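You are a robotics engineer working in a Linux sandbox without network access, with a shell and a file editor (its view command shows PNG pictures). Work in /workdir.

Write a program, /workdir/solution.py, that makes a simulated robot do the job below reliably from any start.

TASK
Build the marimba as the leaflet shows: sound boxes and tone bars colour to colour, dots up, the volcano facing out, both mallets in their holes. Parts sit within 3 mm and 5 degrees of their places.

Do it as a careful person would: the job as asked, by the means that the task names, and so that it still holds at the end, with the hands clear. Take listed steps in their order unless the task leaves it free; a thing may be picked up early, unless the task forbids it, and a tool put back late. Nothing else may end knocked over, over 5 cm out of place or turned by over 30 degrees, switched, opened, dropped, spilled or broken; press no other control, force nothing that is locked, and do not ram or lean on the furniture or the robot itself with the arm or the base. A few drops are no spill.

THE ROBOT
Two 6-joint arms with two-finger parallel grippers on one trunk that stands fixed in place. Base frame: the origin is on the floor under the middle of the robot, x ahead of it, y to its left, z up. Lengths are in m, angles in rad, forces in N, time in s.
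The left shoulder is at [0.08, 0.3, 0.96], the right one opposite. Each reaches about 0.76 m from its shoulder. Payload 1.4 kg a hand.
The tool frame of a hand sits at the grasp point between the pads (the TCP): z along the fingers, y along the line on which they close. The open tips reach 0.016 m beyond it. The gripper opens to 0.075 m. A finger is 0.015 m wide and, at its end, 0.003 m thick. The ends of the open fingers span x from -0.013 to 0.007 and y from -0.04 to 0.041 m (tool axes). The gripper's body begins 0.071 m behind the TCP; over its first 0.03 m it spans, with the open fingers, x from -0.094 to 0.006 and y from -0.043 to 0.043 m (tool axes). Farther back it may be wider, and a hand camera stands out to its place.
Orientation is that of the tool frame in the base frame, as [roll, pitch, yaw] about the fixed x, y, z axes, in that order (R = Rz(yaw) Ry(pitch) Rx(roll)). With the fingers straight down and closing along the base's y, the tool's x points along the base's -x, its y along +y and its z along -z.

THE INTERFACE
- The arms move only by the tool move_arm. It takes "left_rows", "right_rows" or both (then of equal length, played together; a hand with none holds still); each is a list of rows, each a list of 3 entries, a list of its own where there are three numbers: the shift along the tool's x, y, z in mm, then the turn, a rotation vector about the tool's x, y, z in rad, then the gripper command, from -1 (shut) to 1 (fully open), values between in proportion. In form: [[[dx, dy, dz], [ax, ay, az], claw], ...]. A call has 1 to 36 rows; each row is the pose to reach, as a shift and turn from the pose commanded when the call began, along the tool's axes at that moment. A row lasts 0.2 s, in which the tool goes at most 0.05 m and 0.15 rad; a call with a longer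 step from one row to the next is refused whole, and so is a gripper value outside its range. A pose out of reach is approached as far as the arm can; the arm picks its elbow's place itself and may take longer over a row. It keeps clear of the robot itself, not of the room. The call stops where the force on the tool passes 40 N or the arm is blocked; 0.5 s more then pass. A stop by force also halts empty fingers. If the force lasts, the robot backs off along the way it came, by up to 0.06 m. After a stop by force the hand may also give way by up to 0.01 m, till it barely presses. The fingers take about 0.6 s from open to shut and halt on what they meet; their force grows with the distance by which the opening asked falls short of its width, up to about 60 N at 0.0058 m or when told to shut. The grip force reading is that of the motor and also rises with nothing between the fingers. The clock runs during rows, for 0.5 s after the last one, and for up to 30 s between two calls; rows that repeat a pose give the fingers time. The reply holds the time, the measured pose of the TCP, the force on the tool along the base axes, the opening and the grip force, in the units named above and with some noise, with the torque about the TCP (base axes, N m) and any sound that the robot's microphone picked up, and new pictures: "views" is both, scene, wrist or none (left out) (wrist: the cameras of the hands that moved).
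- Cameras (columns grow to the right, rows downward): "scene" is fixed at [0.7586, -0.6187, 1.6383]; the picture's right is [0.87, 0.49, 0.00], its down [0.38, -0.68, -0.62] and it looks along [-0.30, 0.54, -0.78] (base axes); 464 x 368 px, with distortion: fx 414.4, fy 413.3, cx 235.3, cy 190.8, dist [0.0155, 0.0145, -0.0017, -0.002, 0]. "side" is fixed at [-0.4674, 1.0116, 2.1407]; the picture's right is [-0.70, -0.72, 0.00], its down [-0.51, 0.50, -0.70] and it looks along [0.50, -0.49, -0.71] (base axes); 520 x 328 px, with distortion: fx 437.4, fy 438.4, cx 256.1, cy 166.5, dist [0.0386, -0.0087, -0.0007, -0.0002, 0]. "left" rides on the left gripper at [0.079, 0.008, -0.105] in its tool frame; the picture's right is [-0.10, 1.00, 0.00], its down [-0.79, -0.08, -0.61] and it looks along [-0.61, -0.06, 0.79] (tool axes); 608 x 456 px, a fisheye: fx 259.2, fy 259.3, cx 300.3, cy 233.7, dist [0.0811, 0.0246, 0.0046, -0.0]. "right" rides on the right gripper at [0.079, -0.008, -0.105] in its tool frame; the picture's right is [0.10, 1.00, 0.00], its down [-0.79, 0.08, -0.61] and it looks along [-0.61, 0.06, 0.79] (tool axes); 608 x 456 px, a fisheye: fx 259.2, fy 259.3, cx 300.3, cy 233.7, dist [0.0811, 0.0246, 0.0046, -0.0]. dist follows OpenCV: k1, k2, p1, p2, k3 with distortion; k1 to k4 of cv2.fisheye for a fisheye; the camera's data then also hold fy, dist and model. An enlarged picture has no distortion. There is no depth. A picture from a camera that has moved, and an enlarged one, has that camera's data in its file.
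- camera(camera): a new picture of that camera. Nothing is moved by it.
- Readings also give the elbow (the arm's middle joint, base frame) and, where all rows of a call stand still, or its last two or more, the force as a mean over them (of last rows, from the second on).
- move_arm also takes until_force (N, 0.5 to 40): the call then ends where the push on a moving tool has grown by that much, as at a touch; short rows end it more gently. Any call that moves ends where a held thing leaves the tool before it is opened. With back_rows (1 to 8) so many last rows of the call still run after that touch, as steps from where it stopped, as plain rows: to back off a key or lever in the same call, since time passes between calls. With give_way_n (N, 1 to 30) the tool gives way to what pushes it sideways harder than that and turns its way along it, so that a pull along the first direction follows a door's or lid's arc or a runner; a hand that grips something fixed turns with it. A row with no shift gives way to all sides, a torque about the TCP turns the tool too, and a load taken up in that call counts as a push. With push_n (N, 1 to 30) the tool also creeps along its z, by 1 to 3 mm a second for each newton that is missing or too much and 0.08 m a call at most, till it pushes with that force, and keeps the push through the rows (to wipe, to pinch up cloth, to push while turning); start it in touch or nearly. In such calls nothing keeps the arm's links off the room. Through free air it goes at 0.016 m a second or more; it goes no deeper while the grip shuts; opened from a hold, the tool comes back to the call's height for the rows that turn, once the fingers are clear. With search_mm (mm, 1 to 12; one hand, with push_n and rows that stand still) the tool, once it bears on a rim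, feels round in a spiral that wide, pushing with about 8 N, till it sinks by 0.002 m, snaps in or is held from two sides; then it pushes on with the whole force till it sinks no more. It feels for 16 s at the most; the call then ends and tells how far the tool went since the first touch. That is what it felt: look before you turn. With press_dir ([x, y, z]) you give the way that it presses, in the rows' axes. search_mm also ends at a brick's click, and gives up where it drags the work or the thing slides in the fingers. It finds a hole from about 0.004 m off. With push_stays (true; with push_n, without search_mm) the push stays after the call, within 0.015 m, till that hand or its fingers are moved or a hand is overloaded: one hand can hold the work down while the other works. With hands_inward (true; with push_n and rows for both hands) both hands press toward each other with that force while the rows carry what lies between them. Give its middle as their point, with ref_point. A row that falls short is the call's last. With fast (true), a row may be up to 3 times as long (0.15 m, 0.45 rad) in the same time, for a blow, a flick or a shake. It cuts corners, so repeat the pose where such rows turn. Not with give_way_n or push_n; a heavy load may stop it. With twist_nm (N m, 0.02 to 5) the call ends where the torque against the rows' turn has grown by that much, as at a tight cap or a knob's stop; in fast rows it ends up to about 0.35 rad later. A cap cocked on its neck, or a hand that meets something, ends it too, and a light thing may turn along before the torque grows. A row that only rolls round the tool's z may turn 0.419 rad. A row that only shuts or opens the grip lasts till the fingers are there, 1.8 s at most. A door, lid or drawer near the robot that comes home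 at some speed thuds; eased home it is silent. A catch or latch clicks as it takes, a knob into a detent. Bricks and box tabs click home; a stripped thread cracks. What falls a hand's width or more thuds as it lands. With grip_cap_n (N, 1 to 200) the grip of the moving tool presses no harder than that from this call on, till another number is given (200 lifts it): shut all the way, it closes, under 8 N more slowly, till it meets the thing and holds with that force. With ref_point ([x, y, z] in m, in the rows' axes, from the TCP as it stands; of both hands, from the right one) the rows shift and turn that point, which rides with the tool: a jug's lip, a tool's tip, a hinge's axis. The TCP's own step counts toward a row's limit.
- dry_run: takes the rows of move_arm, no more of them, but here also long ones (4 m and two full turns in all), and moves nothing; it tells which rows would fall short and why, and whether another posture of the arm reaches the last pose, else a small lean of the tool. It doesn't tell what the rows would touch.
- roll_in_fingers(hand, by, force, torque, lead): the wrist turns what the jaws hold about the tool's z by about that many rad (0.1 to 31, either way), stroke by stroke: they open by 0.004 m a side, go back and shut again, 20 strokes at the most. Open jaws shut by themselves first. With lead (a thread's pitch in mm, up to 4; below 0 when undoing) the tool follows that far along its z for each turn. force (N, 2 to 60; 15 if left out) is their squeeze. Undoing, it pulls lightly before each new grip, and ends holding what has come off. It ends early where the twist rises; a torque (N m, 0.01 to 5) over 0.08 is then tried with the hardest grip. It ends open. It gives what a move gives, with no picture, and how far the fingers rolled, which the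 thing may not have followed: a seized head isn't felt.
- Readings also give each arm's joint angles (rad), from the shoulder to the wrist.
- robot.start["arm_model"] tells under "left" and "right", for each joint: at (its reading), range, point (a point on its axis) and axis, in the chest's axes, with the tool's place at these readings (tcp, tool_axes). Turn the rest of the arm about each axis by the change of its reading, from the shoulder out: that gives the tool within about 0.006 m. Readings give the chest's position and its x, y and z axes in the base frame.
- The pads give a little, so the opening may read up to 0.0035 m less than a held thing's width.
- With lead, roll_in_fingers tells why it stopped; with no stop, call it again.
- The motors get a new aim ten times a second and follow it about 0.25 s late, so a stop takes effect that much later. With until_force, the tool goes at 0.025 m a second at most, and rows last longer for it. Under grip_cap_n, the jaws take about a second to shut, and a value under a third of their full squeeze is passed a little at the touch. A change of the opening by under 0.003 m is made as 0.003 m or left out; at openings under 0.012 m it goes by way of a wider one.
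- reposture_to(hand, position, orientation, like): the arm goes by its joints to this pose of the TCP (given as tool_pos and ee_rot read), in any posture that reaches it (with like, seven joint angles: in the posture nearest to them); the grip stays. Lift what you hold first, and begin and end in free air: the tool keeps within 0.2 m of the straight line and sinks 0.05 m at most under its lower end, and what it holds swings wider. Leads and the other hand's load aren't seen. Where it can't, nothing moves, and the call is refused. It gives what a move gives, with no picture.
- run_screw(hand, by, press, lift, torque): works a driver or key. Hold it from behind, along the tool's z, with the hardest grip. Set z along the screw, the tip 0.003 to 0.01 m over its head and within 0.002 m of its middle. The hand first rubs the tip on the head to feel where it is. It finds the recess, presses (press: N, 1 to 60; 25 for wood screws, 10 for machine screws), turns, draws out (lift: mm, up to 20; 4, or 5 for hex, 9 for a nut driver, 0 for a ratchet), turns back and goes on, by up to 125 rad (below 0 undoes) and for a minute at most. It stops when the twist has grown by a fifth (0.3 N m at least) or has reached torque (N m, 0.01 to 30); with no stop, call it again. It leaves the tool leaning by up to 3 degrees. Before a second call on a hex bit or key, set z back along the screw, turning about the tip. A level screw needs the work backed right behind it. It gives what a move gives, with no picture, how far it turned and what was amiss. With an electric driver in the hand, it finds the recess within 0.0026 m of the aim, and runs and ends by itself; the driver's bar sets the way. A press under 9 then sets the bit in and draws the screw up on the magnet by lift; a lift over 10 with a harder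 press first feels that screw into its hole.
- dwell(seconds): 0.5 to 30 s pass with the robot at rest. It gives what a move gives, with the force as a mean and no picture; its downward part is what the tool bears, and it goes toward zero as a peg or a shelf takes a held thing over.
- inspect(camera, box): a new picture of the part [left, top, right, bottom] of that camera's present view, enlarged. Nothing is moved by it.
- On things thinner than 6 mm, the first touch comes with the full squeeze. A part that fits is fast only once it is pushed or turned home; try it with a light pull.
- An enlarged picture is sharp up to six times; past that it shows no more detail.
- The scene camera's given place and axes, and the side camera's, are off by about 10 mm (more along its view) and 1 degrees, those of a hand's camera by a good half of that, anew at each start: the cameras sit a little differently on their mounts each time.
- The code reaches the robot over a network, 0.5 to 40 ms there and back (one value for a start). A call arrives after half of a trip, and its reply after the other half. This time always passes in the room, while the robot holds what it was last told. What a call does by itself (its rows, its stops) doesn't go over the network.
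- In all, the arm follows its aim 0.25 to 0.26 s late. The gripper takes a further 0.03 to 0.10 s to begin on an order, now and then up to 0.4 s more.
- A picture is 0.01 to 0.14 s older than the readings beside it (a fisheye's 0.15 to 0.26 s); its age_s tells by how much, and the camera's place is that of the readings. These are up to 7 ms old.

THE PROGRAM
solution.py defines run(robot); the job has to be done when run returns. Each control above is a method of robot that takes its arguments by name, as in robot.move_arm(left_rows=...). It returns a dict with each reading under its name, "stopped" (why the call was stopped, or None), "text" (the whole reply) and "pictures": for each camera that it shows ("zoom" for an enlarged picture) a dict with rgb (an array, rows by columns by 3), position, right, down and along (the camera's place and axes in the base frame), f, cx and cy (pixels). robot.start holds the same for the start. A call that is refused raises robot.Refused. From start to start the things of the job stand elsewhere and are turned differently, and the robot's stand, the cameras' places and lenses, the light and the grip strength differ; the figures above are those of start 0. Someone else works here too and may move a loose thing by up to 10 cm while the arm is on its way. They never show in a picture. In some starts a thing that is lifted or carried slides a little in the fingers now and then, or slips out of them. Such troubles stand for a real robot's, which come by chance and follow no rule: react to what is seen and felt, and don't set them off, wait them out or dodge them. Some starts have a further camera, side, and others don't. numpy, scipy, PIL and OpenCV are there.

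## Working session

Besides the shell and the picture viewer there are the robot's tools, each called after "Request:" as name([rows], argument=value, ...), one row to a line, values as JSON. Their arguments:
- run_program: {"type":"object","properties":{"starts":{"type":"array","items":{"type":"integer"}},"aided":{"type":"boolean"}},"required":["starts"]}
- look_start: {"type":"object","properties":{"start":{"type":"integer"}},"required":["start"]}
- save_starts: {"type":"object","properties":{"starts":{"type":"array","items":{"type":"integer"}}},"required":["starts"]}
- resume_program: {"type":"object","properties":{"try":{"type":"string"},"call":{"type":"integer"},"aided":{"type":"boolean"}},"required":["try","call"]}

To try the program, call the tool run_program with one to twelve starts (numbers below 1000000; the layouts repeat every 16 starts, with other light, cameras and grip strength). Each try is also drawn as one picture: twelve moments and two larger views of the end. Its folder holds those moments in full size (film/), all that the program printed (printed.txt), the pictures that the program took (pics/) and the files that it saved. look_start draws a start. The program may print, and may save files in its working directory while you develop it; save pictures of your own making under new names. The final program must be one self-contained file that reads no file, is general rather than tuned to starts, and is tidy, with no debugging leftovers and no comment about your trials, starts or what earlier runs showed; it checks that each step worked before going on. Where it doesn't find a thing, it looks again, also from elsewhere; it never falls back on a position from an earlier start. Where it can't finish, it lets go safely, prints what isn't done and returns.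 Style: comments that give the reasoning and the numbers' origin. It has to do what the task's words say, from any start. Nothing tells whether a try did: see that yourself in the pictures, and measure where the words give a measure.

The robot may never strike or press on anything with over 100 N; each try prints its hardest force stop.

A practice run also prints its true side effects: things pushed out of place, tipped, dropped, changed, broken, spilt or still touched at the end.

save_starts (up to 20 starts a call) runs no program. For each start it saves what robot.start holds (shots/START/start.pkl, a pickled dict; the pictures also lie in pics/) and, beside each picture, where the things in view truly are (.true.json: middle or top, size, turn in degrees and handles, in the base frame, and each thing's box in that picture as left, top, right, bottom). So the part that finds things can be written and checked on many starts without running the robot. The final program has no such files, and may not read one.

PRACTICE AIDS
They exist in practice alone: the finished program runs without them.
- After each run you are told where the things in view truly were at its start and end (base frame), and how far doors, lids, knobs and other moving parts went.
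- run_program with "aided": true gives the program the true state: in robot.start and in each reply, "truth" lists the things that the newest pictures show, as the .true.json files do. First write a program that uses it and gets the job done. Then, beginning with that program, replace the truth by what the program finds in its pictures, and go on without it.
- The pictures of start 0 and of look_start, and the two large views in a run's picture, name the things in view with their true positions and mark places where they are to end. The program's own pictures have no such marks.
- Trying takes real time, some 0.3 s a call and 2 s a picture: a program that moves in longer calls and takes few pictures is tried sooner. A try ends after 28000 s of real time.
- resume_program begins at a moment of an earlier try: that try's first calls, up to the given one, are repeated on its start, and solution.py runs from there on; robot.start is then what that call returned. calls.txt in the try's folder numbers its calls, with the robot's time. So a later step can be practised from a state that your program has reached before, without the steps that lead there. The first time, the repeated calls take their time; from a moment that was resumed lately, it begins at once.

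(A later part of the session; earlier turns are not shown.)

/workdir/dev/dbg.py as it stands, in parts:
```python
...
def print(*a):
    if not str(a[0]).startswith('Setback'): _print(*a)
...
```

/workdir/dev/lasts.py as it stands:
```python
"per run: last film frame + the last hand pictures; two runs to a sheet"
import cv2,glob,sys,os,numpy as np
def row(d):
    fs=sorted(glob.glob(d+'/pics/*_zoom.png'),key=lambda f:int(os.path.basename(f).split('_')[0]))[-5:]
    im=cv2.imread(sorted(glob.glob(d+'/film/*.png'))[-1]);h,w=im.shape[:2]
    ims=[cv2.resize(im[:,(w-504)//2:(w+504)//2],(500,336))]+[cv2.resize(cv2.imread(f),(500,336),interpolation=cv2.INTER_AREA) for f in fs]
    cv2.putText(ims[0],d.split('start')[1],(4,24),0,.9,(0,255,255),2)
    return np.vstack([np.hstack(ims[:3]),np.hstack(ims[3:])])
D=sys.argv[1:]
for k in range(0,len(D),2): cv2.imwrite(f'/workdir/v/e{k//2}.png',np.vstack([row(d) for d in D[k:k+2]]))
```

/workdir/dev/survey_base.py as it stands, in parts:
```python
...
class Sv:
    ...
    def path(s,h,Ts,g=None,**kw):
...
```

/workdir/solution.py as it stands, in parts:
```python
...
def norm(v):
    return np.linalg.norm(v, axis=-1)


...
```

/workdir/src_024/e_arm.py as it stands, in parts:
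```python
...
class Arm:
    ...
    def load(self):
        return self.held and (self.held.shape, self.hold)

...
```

View /workdir/v/e0.png

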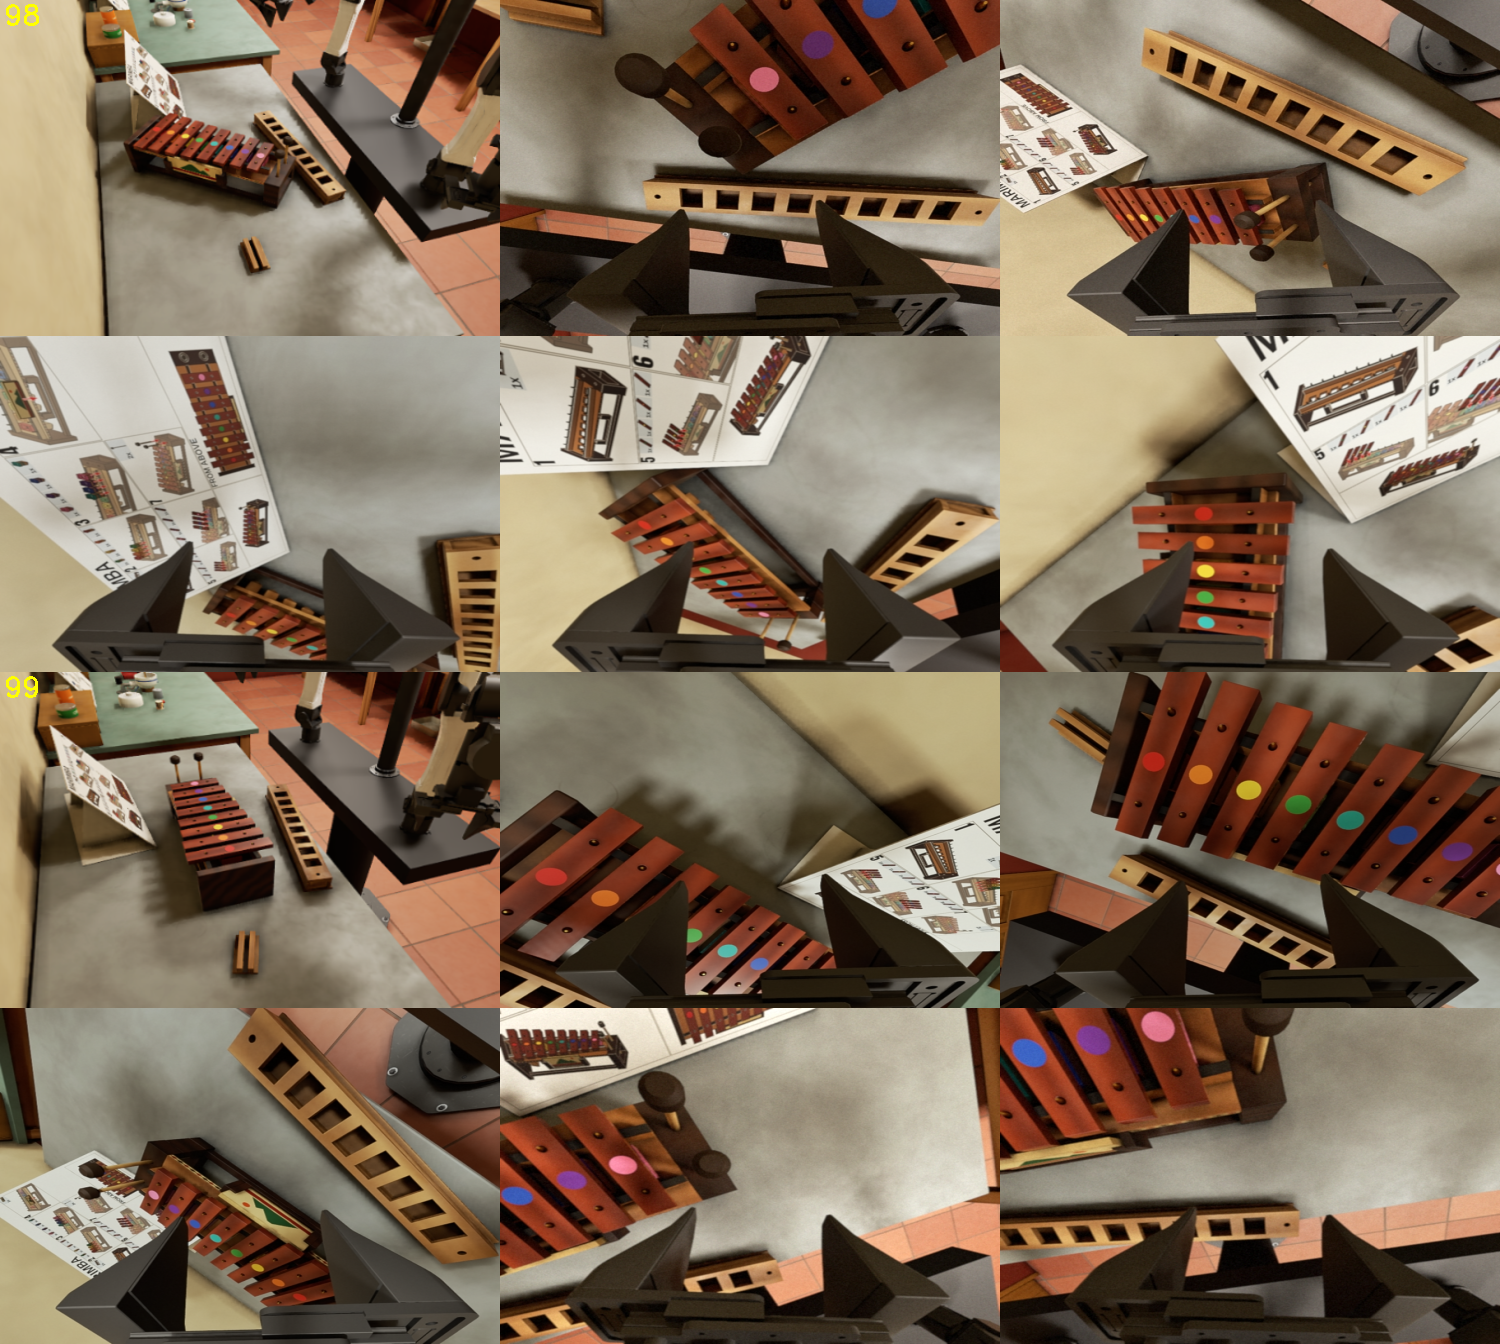

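View /workdir/v/e1.png

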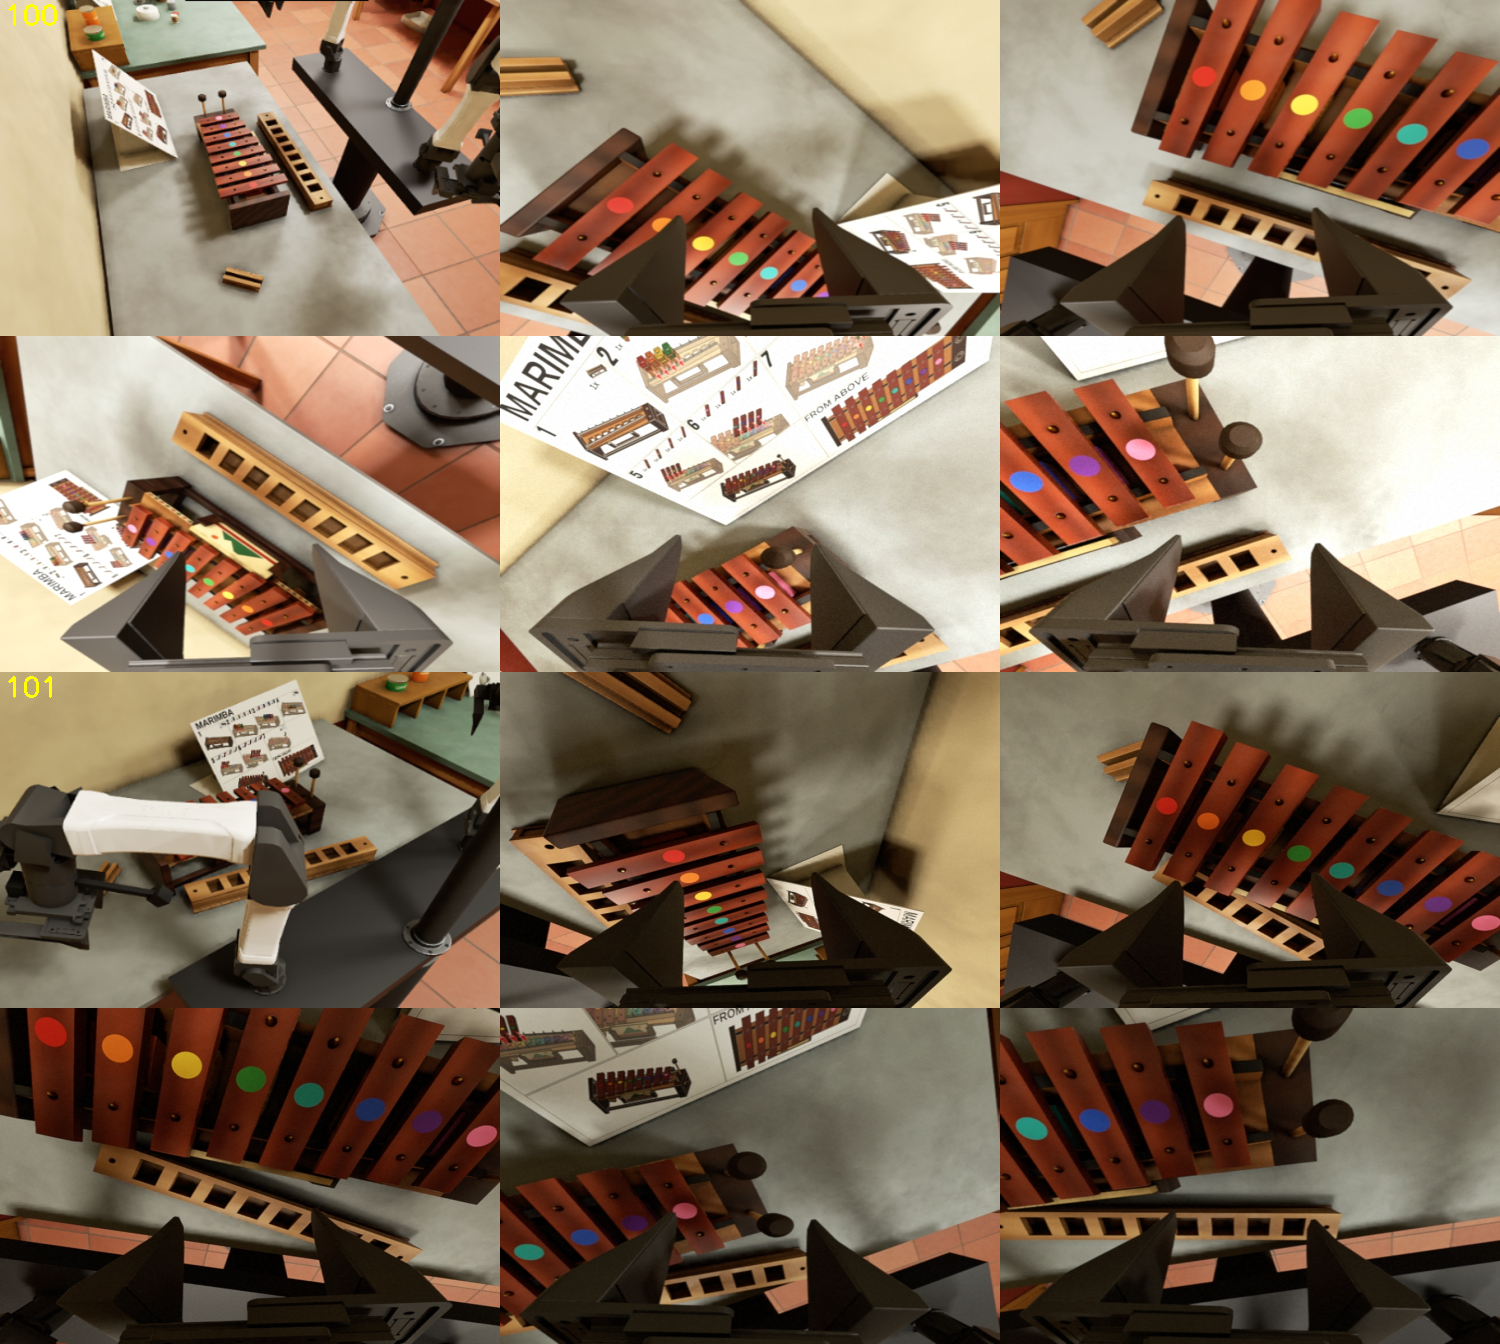

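View /workdir/v/e2.png

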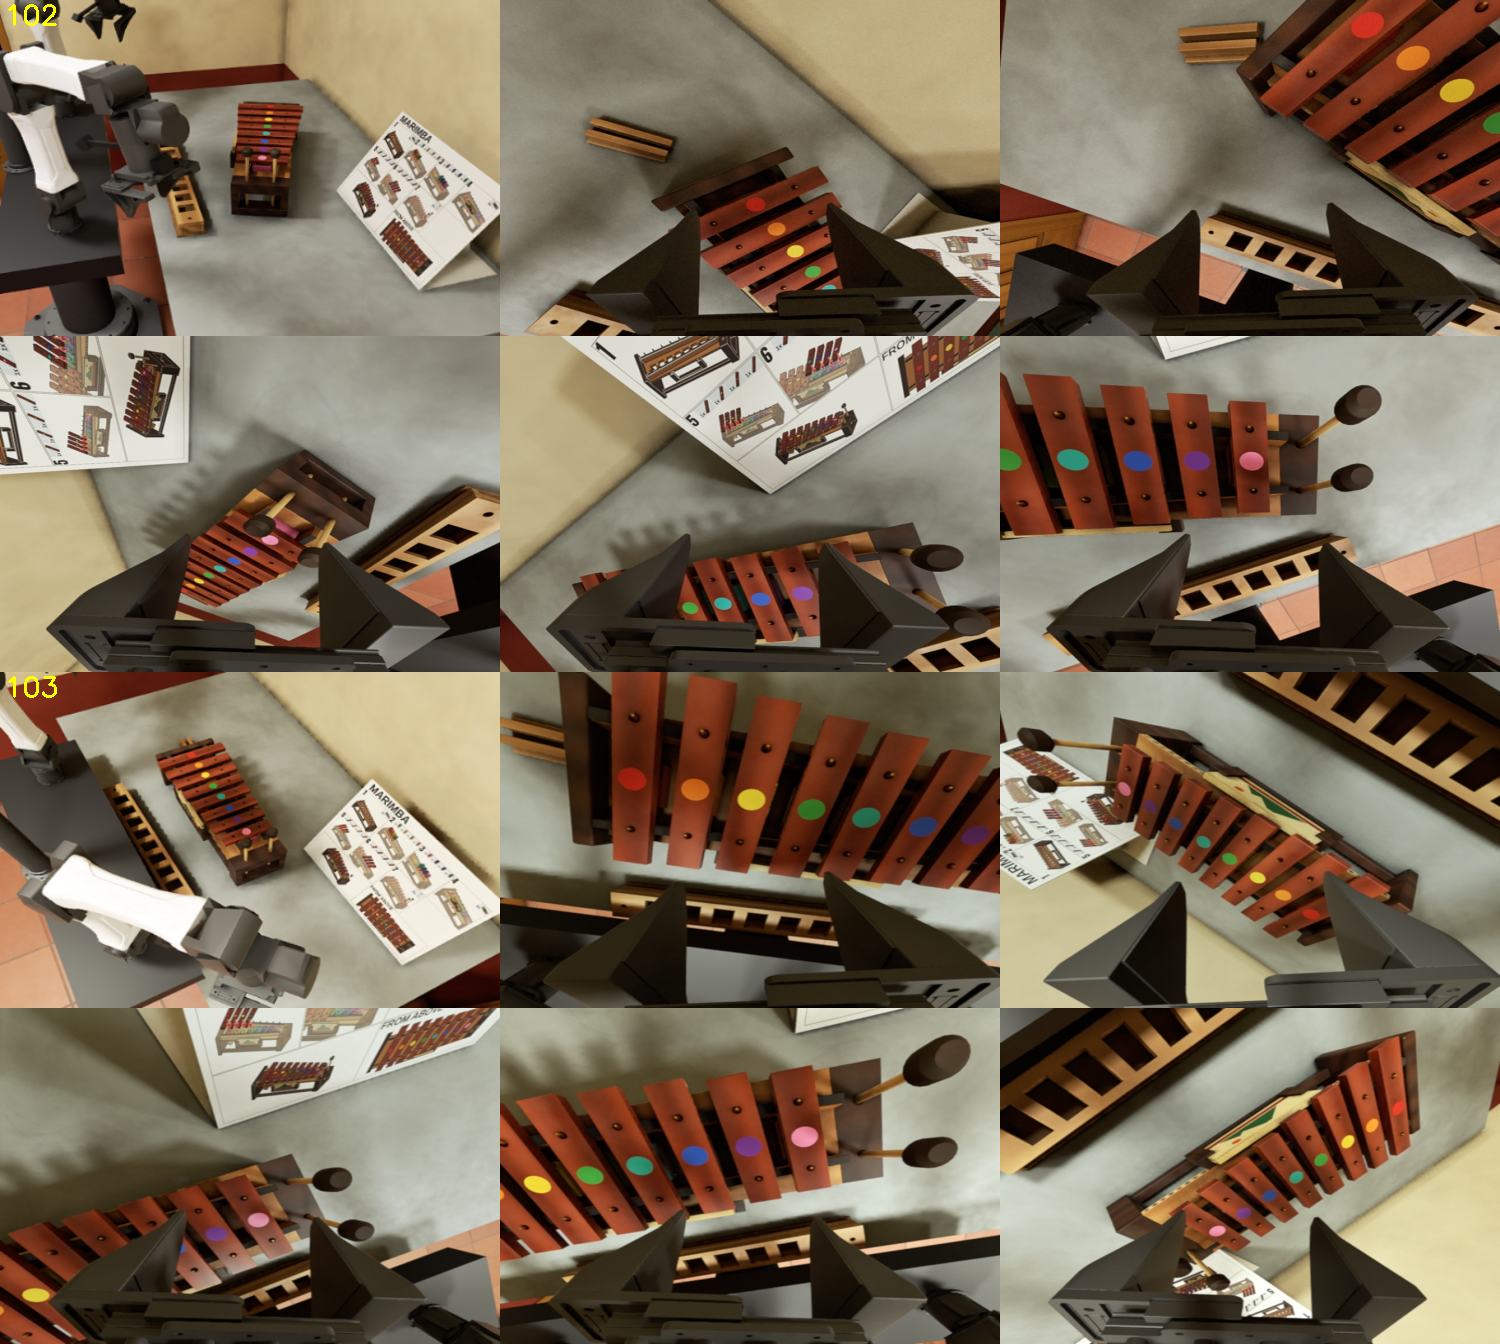

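View /workdir/v/e3.png

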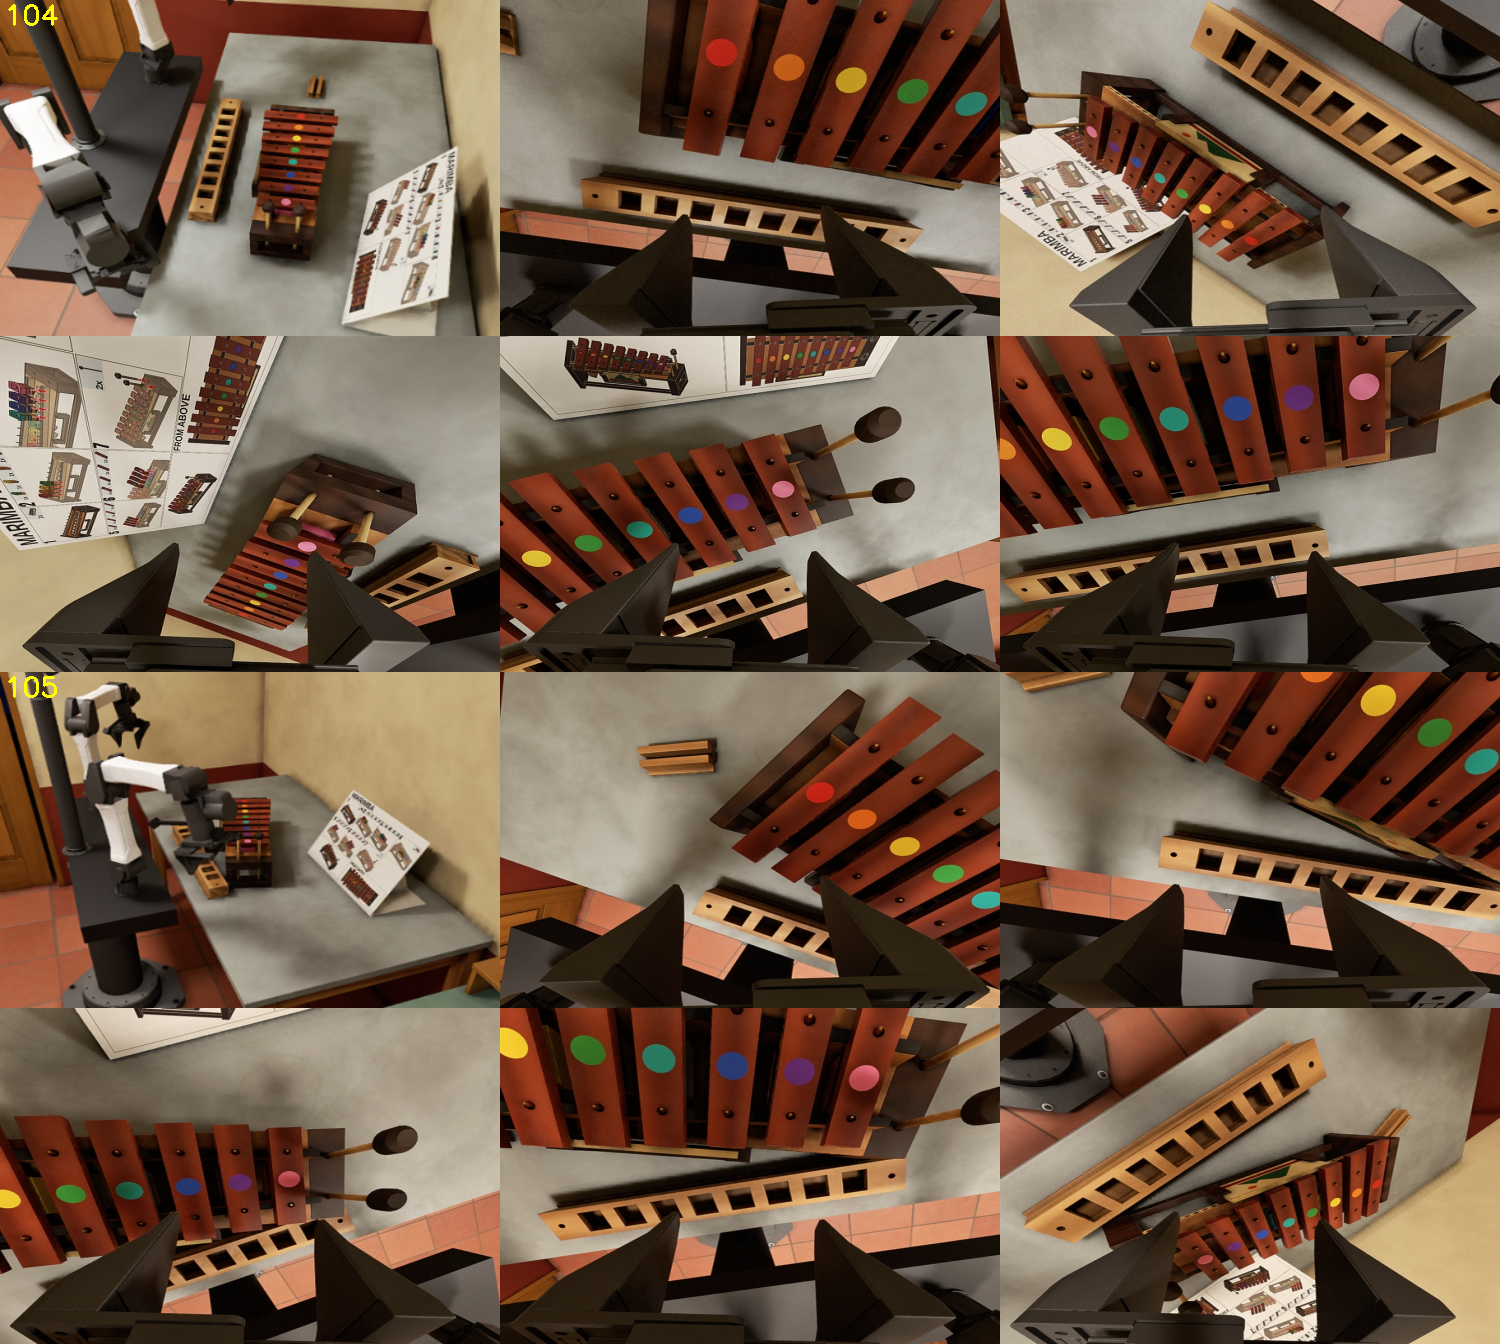

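View /workdir/v/e4.png

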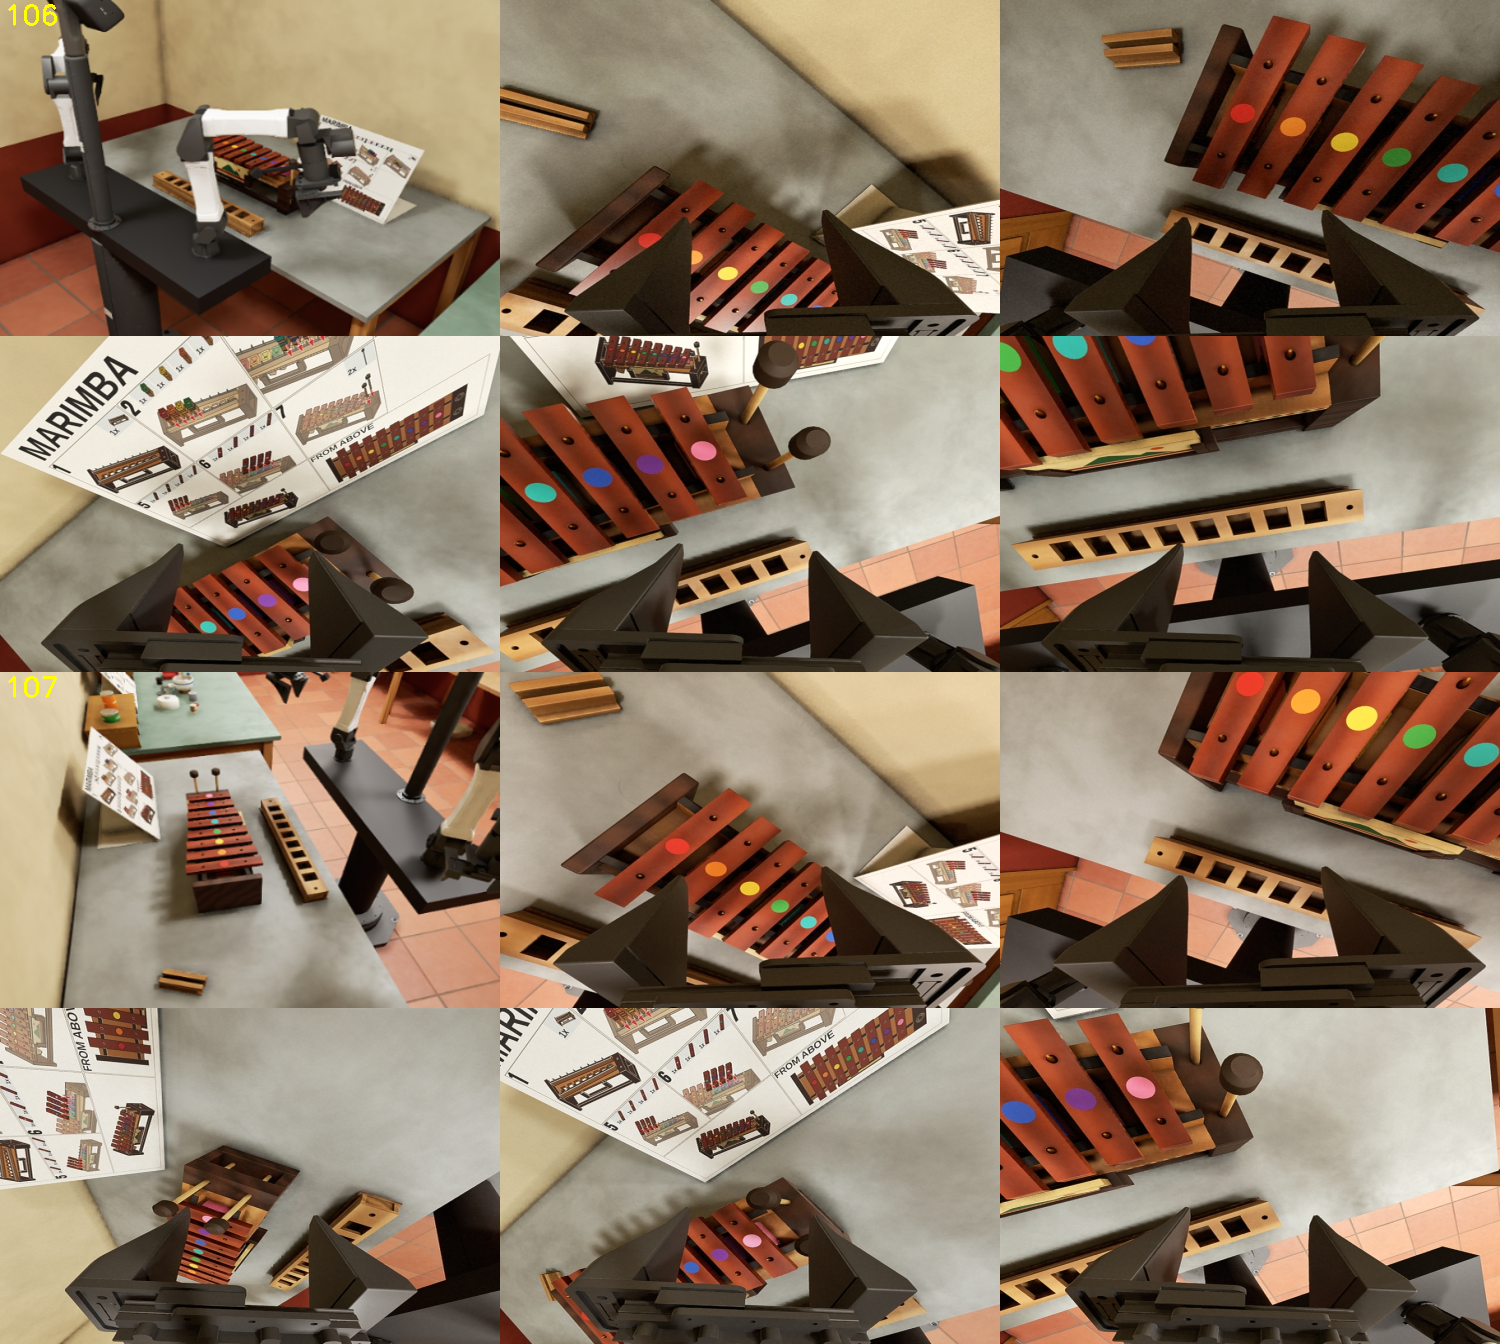

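```bash
cd /workdir; cat > dev/meas24.py <<'E'
import numpy as np
# frame x y yaw; then box,bar,box,bar... x y yaw (mm, deg) as reported; all heights reported were 818..842 (boxes) and 890 (bars)
R={98:"580 -13 140 710 -124 141 710 -124 140 675 -94 -39 674 -96 139 639 -65 140 638 -66 -40 604 -35 -40 604 -36 140 569 -6 -40 569 -7 -39 533 23 -39 533 23 -40 498 52 -39 497 52 140 463 81 -40",
99:"520 101 -90 521 273 91 520 273 90 521 228 90 522 228 90 521 182 -90 521 182 -90 522 136 -90 521 136 91 522 90 90 521 89 -89 523 44 -89 522 44 -89 523 -3 -89 522 -3 -90 523 -49 -90",
100:"568 59 -90 570 231 -89 569 230 -90 570 185 -88 569 185 -90 570 139 90 569 139 -90 569 93 90 570 93 90 570 47 -90 569 48 90 569 1 90 571 0 -90 570 -46 90 570 -46 -90 570 -92 -90",
101:"475 71 -94 489 243 86 488 242 86 485 197 86 485 198 86 483 151 86 482 150 -94 480 104 86 480 104 -94 477 60 86 475 60 -94 473 14 -94 472 13 -94 470 -33 -94 471 -33 -94 467 -78 -94",
102:"578 -25 -110 640 135 -110 640 136 70 624 92 -110 624 93 70 609 50 -110 608 49 -110 592 6 -110 592 6 -110 576 -37 70 576 -37 -110 561 -80 -110 559 -80 -110 544 -123 70 543 -124 -110 528 -166 -110",
103:"416 9 -90 419 181 90 419 182 90 419 135 -91 419 134 90 418 89 -90 418 90 -90 419 43 -90 417 42 90 418 -2 -91 418 -2 90 418 -49 -90 418 -50 -90 418 -94 89 417 -95 90 418 -140 -91",
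104:"481 -45 -91 488 128 89 487 128 -91 487 82 -91 485 80 89 486 36 -91 484 35 -90 485 -10 89 484 -11 -91 484 -56 -91 482 -56 88 483 -102 89 481 -103 -91 482 -149 89 481 -148 -92 480 -194 -91",
105:"496 -38 -108 551 125 -108 550 125 72 537 81 72 536 82 72 523 38 -108 522 38 -108 508 -7 -108 508 -7 -108 494 -50 -108 493 -49 -108 480 -94 -108 478 -94 -108 467 -137 72 465 -138 -108 452 -182 -108",
106:"536 9 -90 539 181 90 538 181 -90 538 135 -90 539 135 -90 539 89 -90 538 89 -90 539 44 -90 538 44 90 539 -2 -91 538 -3 -90 538 -49 -91 538 -49 90 538 -94 90 538 -94 90 538 -140 90",
107:"594 41 -93 604 212 -93 604 212 -92 602 166 87 601 166 87 599 120 88 599 121 -92 598 75 87 597 75 88 596 29 87 595 28 88 594 -17 -93 594 -17 87 592 -63 -93 591 -64 -93 590 -109 -93"}
for s,t in R.items():
    a=np.array(t.split(),float).reshape(-1,3);f,p=a[0],a[1:];own=np.c_[(np.arange(15)//2-3.5)*46-11.25,np.full(15,2.45)]
    def off(y): c,n=np.cos(np.radians(y)),np.sin(np.radians(y));return np.linalg.norm(own@[[c,n],[-n,c]]+f[:2]-p[:,:2],axis=1)
    print(s,'worst mm: at the rounded turn %.1f, turn refined within its rounding %.1f; worst deg %.0f'%(off(f[2]).max(),min((off(f[2]+d) for d in np.linspace(-.5,.5,21)),key=lambda e:(e**2).sum()).max(),np.abs((p[:,2]-f[2]+90)%180-90).max()))
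E
python dev/meas24.py; ls runs/024_start101/film; python - <<'E'
import cv2,glob,numpy as np
fs=sorted(glob.glob('/workdir/runs/024_start101/film/*.png'))[8:11]
cv2.imwrite('/workdir/v/m.png',np.hstack([cv2.resize(cv2.imread(f)[70:270,170:420],None,fx=2,fy=2,interpolation=cv2.INTER_CUBIC) for f in fs]))
E
cmp solution.py runs/024_start98/solution.py && echo same; grep -il "thud\|slipped\|left the tool" runs/024_*/printed.txt runs/024_*/calls.txt
```

```text
98 worst mm: at the rounded turn 2.0, turn refined within its rounding 2.1; worst deg 1
99 worst mm: at the rounded turn 2.5, turn refined within its rounding 1.6; worst deg 1
100 worst mm: at the rounded turn 1.9, turn refined within its rounding 1.7; worst deg 2
101 worst mm: at the rounded turn 1.9, turn refined within its rounding 1.9; worst deg 0
102 worst mm: at the rounded turn 1.9, turn refined within its rounding 1.4; worst deg 0
103 worst mm: at the rounded turn 1.9, turn refined within its rounding 2.0; worst deg 1
104 worst mm: at the rounded turn 1.7, turn refined within its rounding 1.7; worst deg 1
105 worst mm: at the rounded turn 2.5, turn refined within its rounding 2.7; worst deg 0
106 worst mm: at the rounded turn 0.9, turn refined within its rounding 0.9; worst deg 1
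107 worst mm: at the rounded turn 2.3, turn refined within its rounding 1.5; worst deg 1
00_0s.png
01_42s.png
02_121s.png
03_188s.png
04_274s.png
05_482s.png
06_736s.png
07_1007s.png
08_1307s.png
09_1529s.png
10_1793s.png
11_2001s.png
same
```

View /workdir/v/m.png

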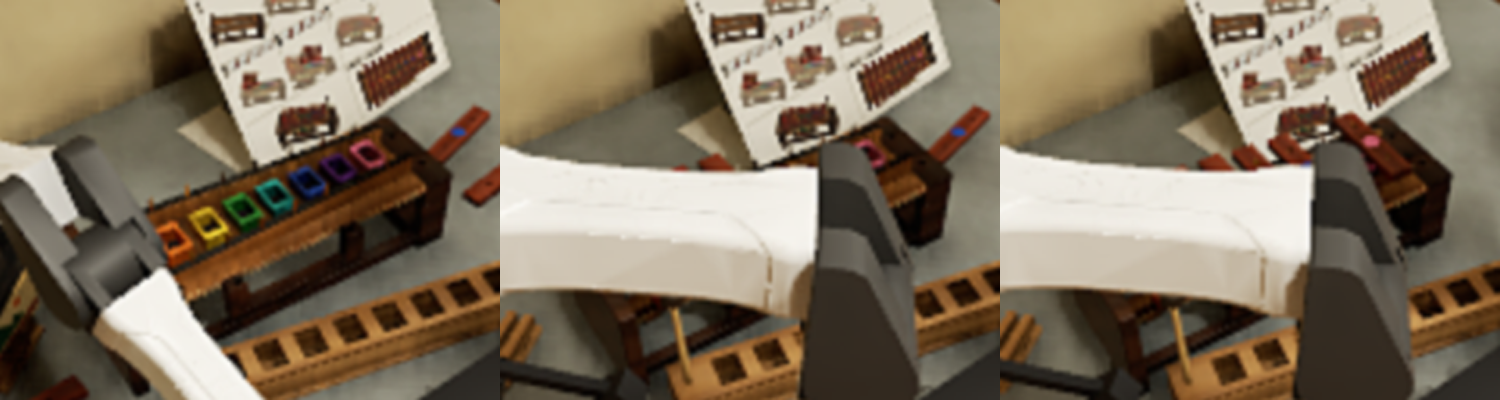

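```bash
cd /workdir; python - <<'E'
import cv2,glob,json,os,numpy as np
d='runs/024_start101';out=[]
fs=sorted(glob.glob(d+'/pics/*_zoom.json'),key=lambda f:int(os.path.basename(f).split('_')[0]))
P=np.array([.475-.081,.088,.85]);n=np.array([-1,.07,0])
for f in fs[-150:]:
    j=json.load(open(f));e=np.array(j['position']);v=P-e;R=np.array([j['right'],j['down'],j['along']]);c=R@v
    u=np.array([j['cx'],j['cy']])+j['f']*c[:2]/c[2];face=-v@n/np.linalg.norm(v);im=cv2.imread(f[:-5]+'.png')
    if face>.25 and c[2]>0 and 30<u[0]<im.shape[1]-30 and 30<u[1]<im.shape[0]-30:
        h=int(.13*j['f']/c[2]);k=cv2.resize(cv2.getRectSubPix(im,(2*h,2*h),tuple(map(float,u))),(300,300),interpolation=cv2.INTER_AREA)
        cv2.putText(k,os.path.basename(f).split('_')[0],(4,20),0,.7,(0,255,255),2);out.append(k)
print(len(out));out=[out[k] for k in np.linspace(0,len(out)-1,10).astype(int)]
cv2.imwrite('v/m.png',np.vstack([np.hstack(out[:5]),np.hstack(out[5:])]))
E
```

```text
52
```

View /workdir/v/m.png

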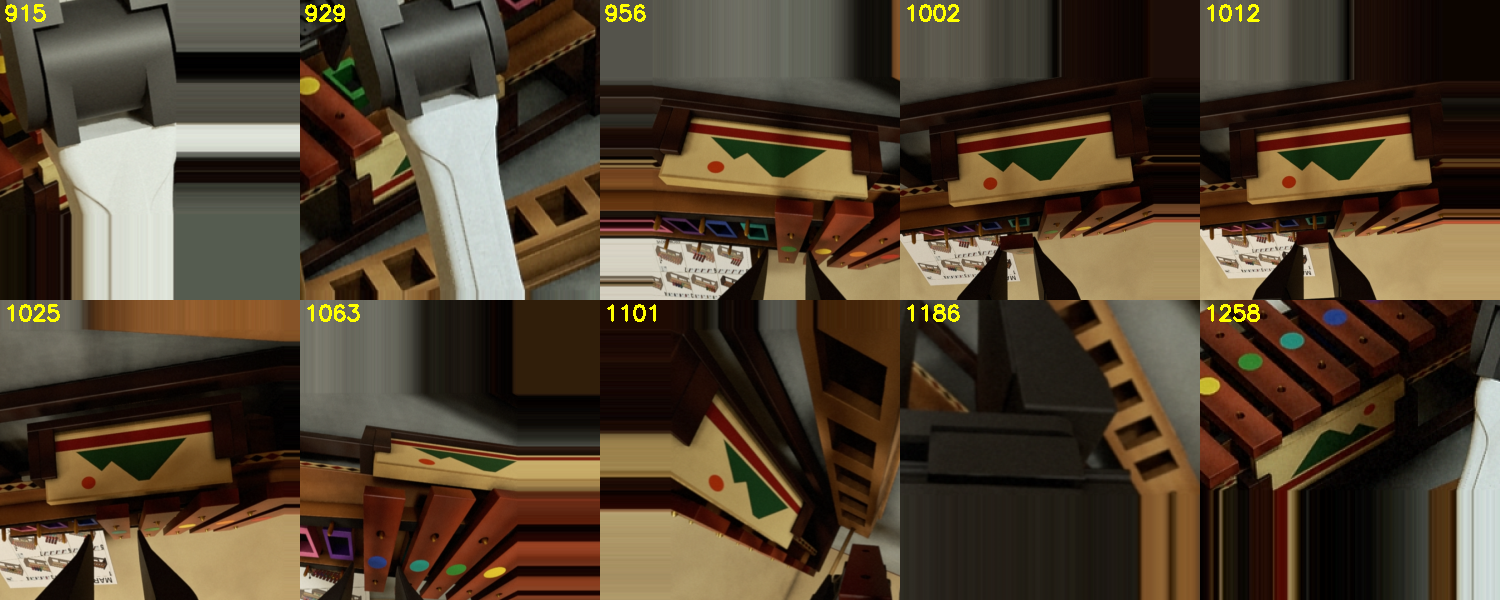

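```bash
cd /workdir; cmp solution.py final_024.py
```

```text
(no output)
```

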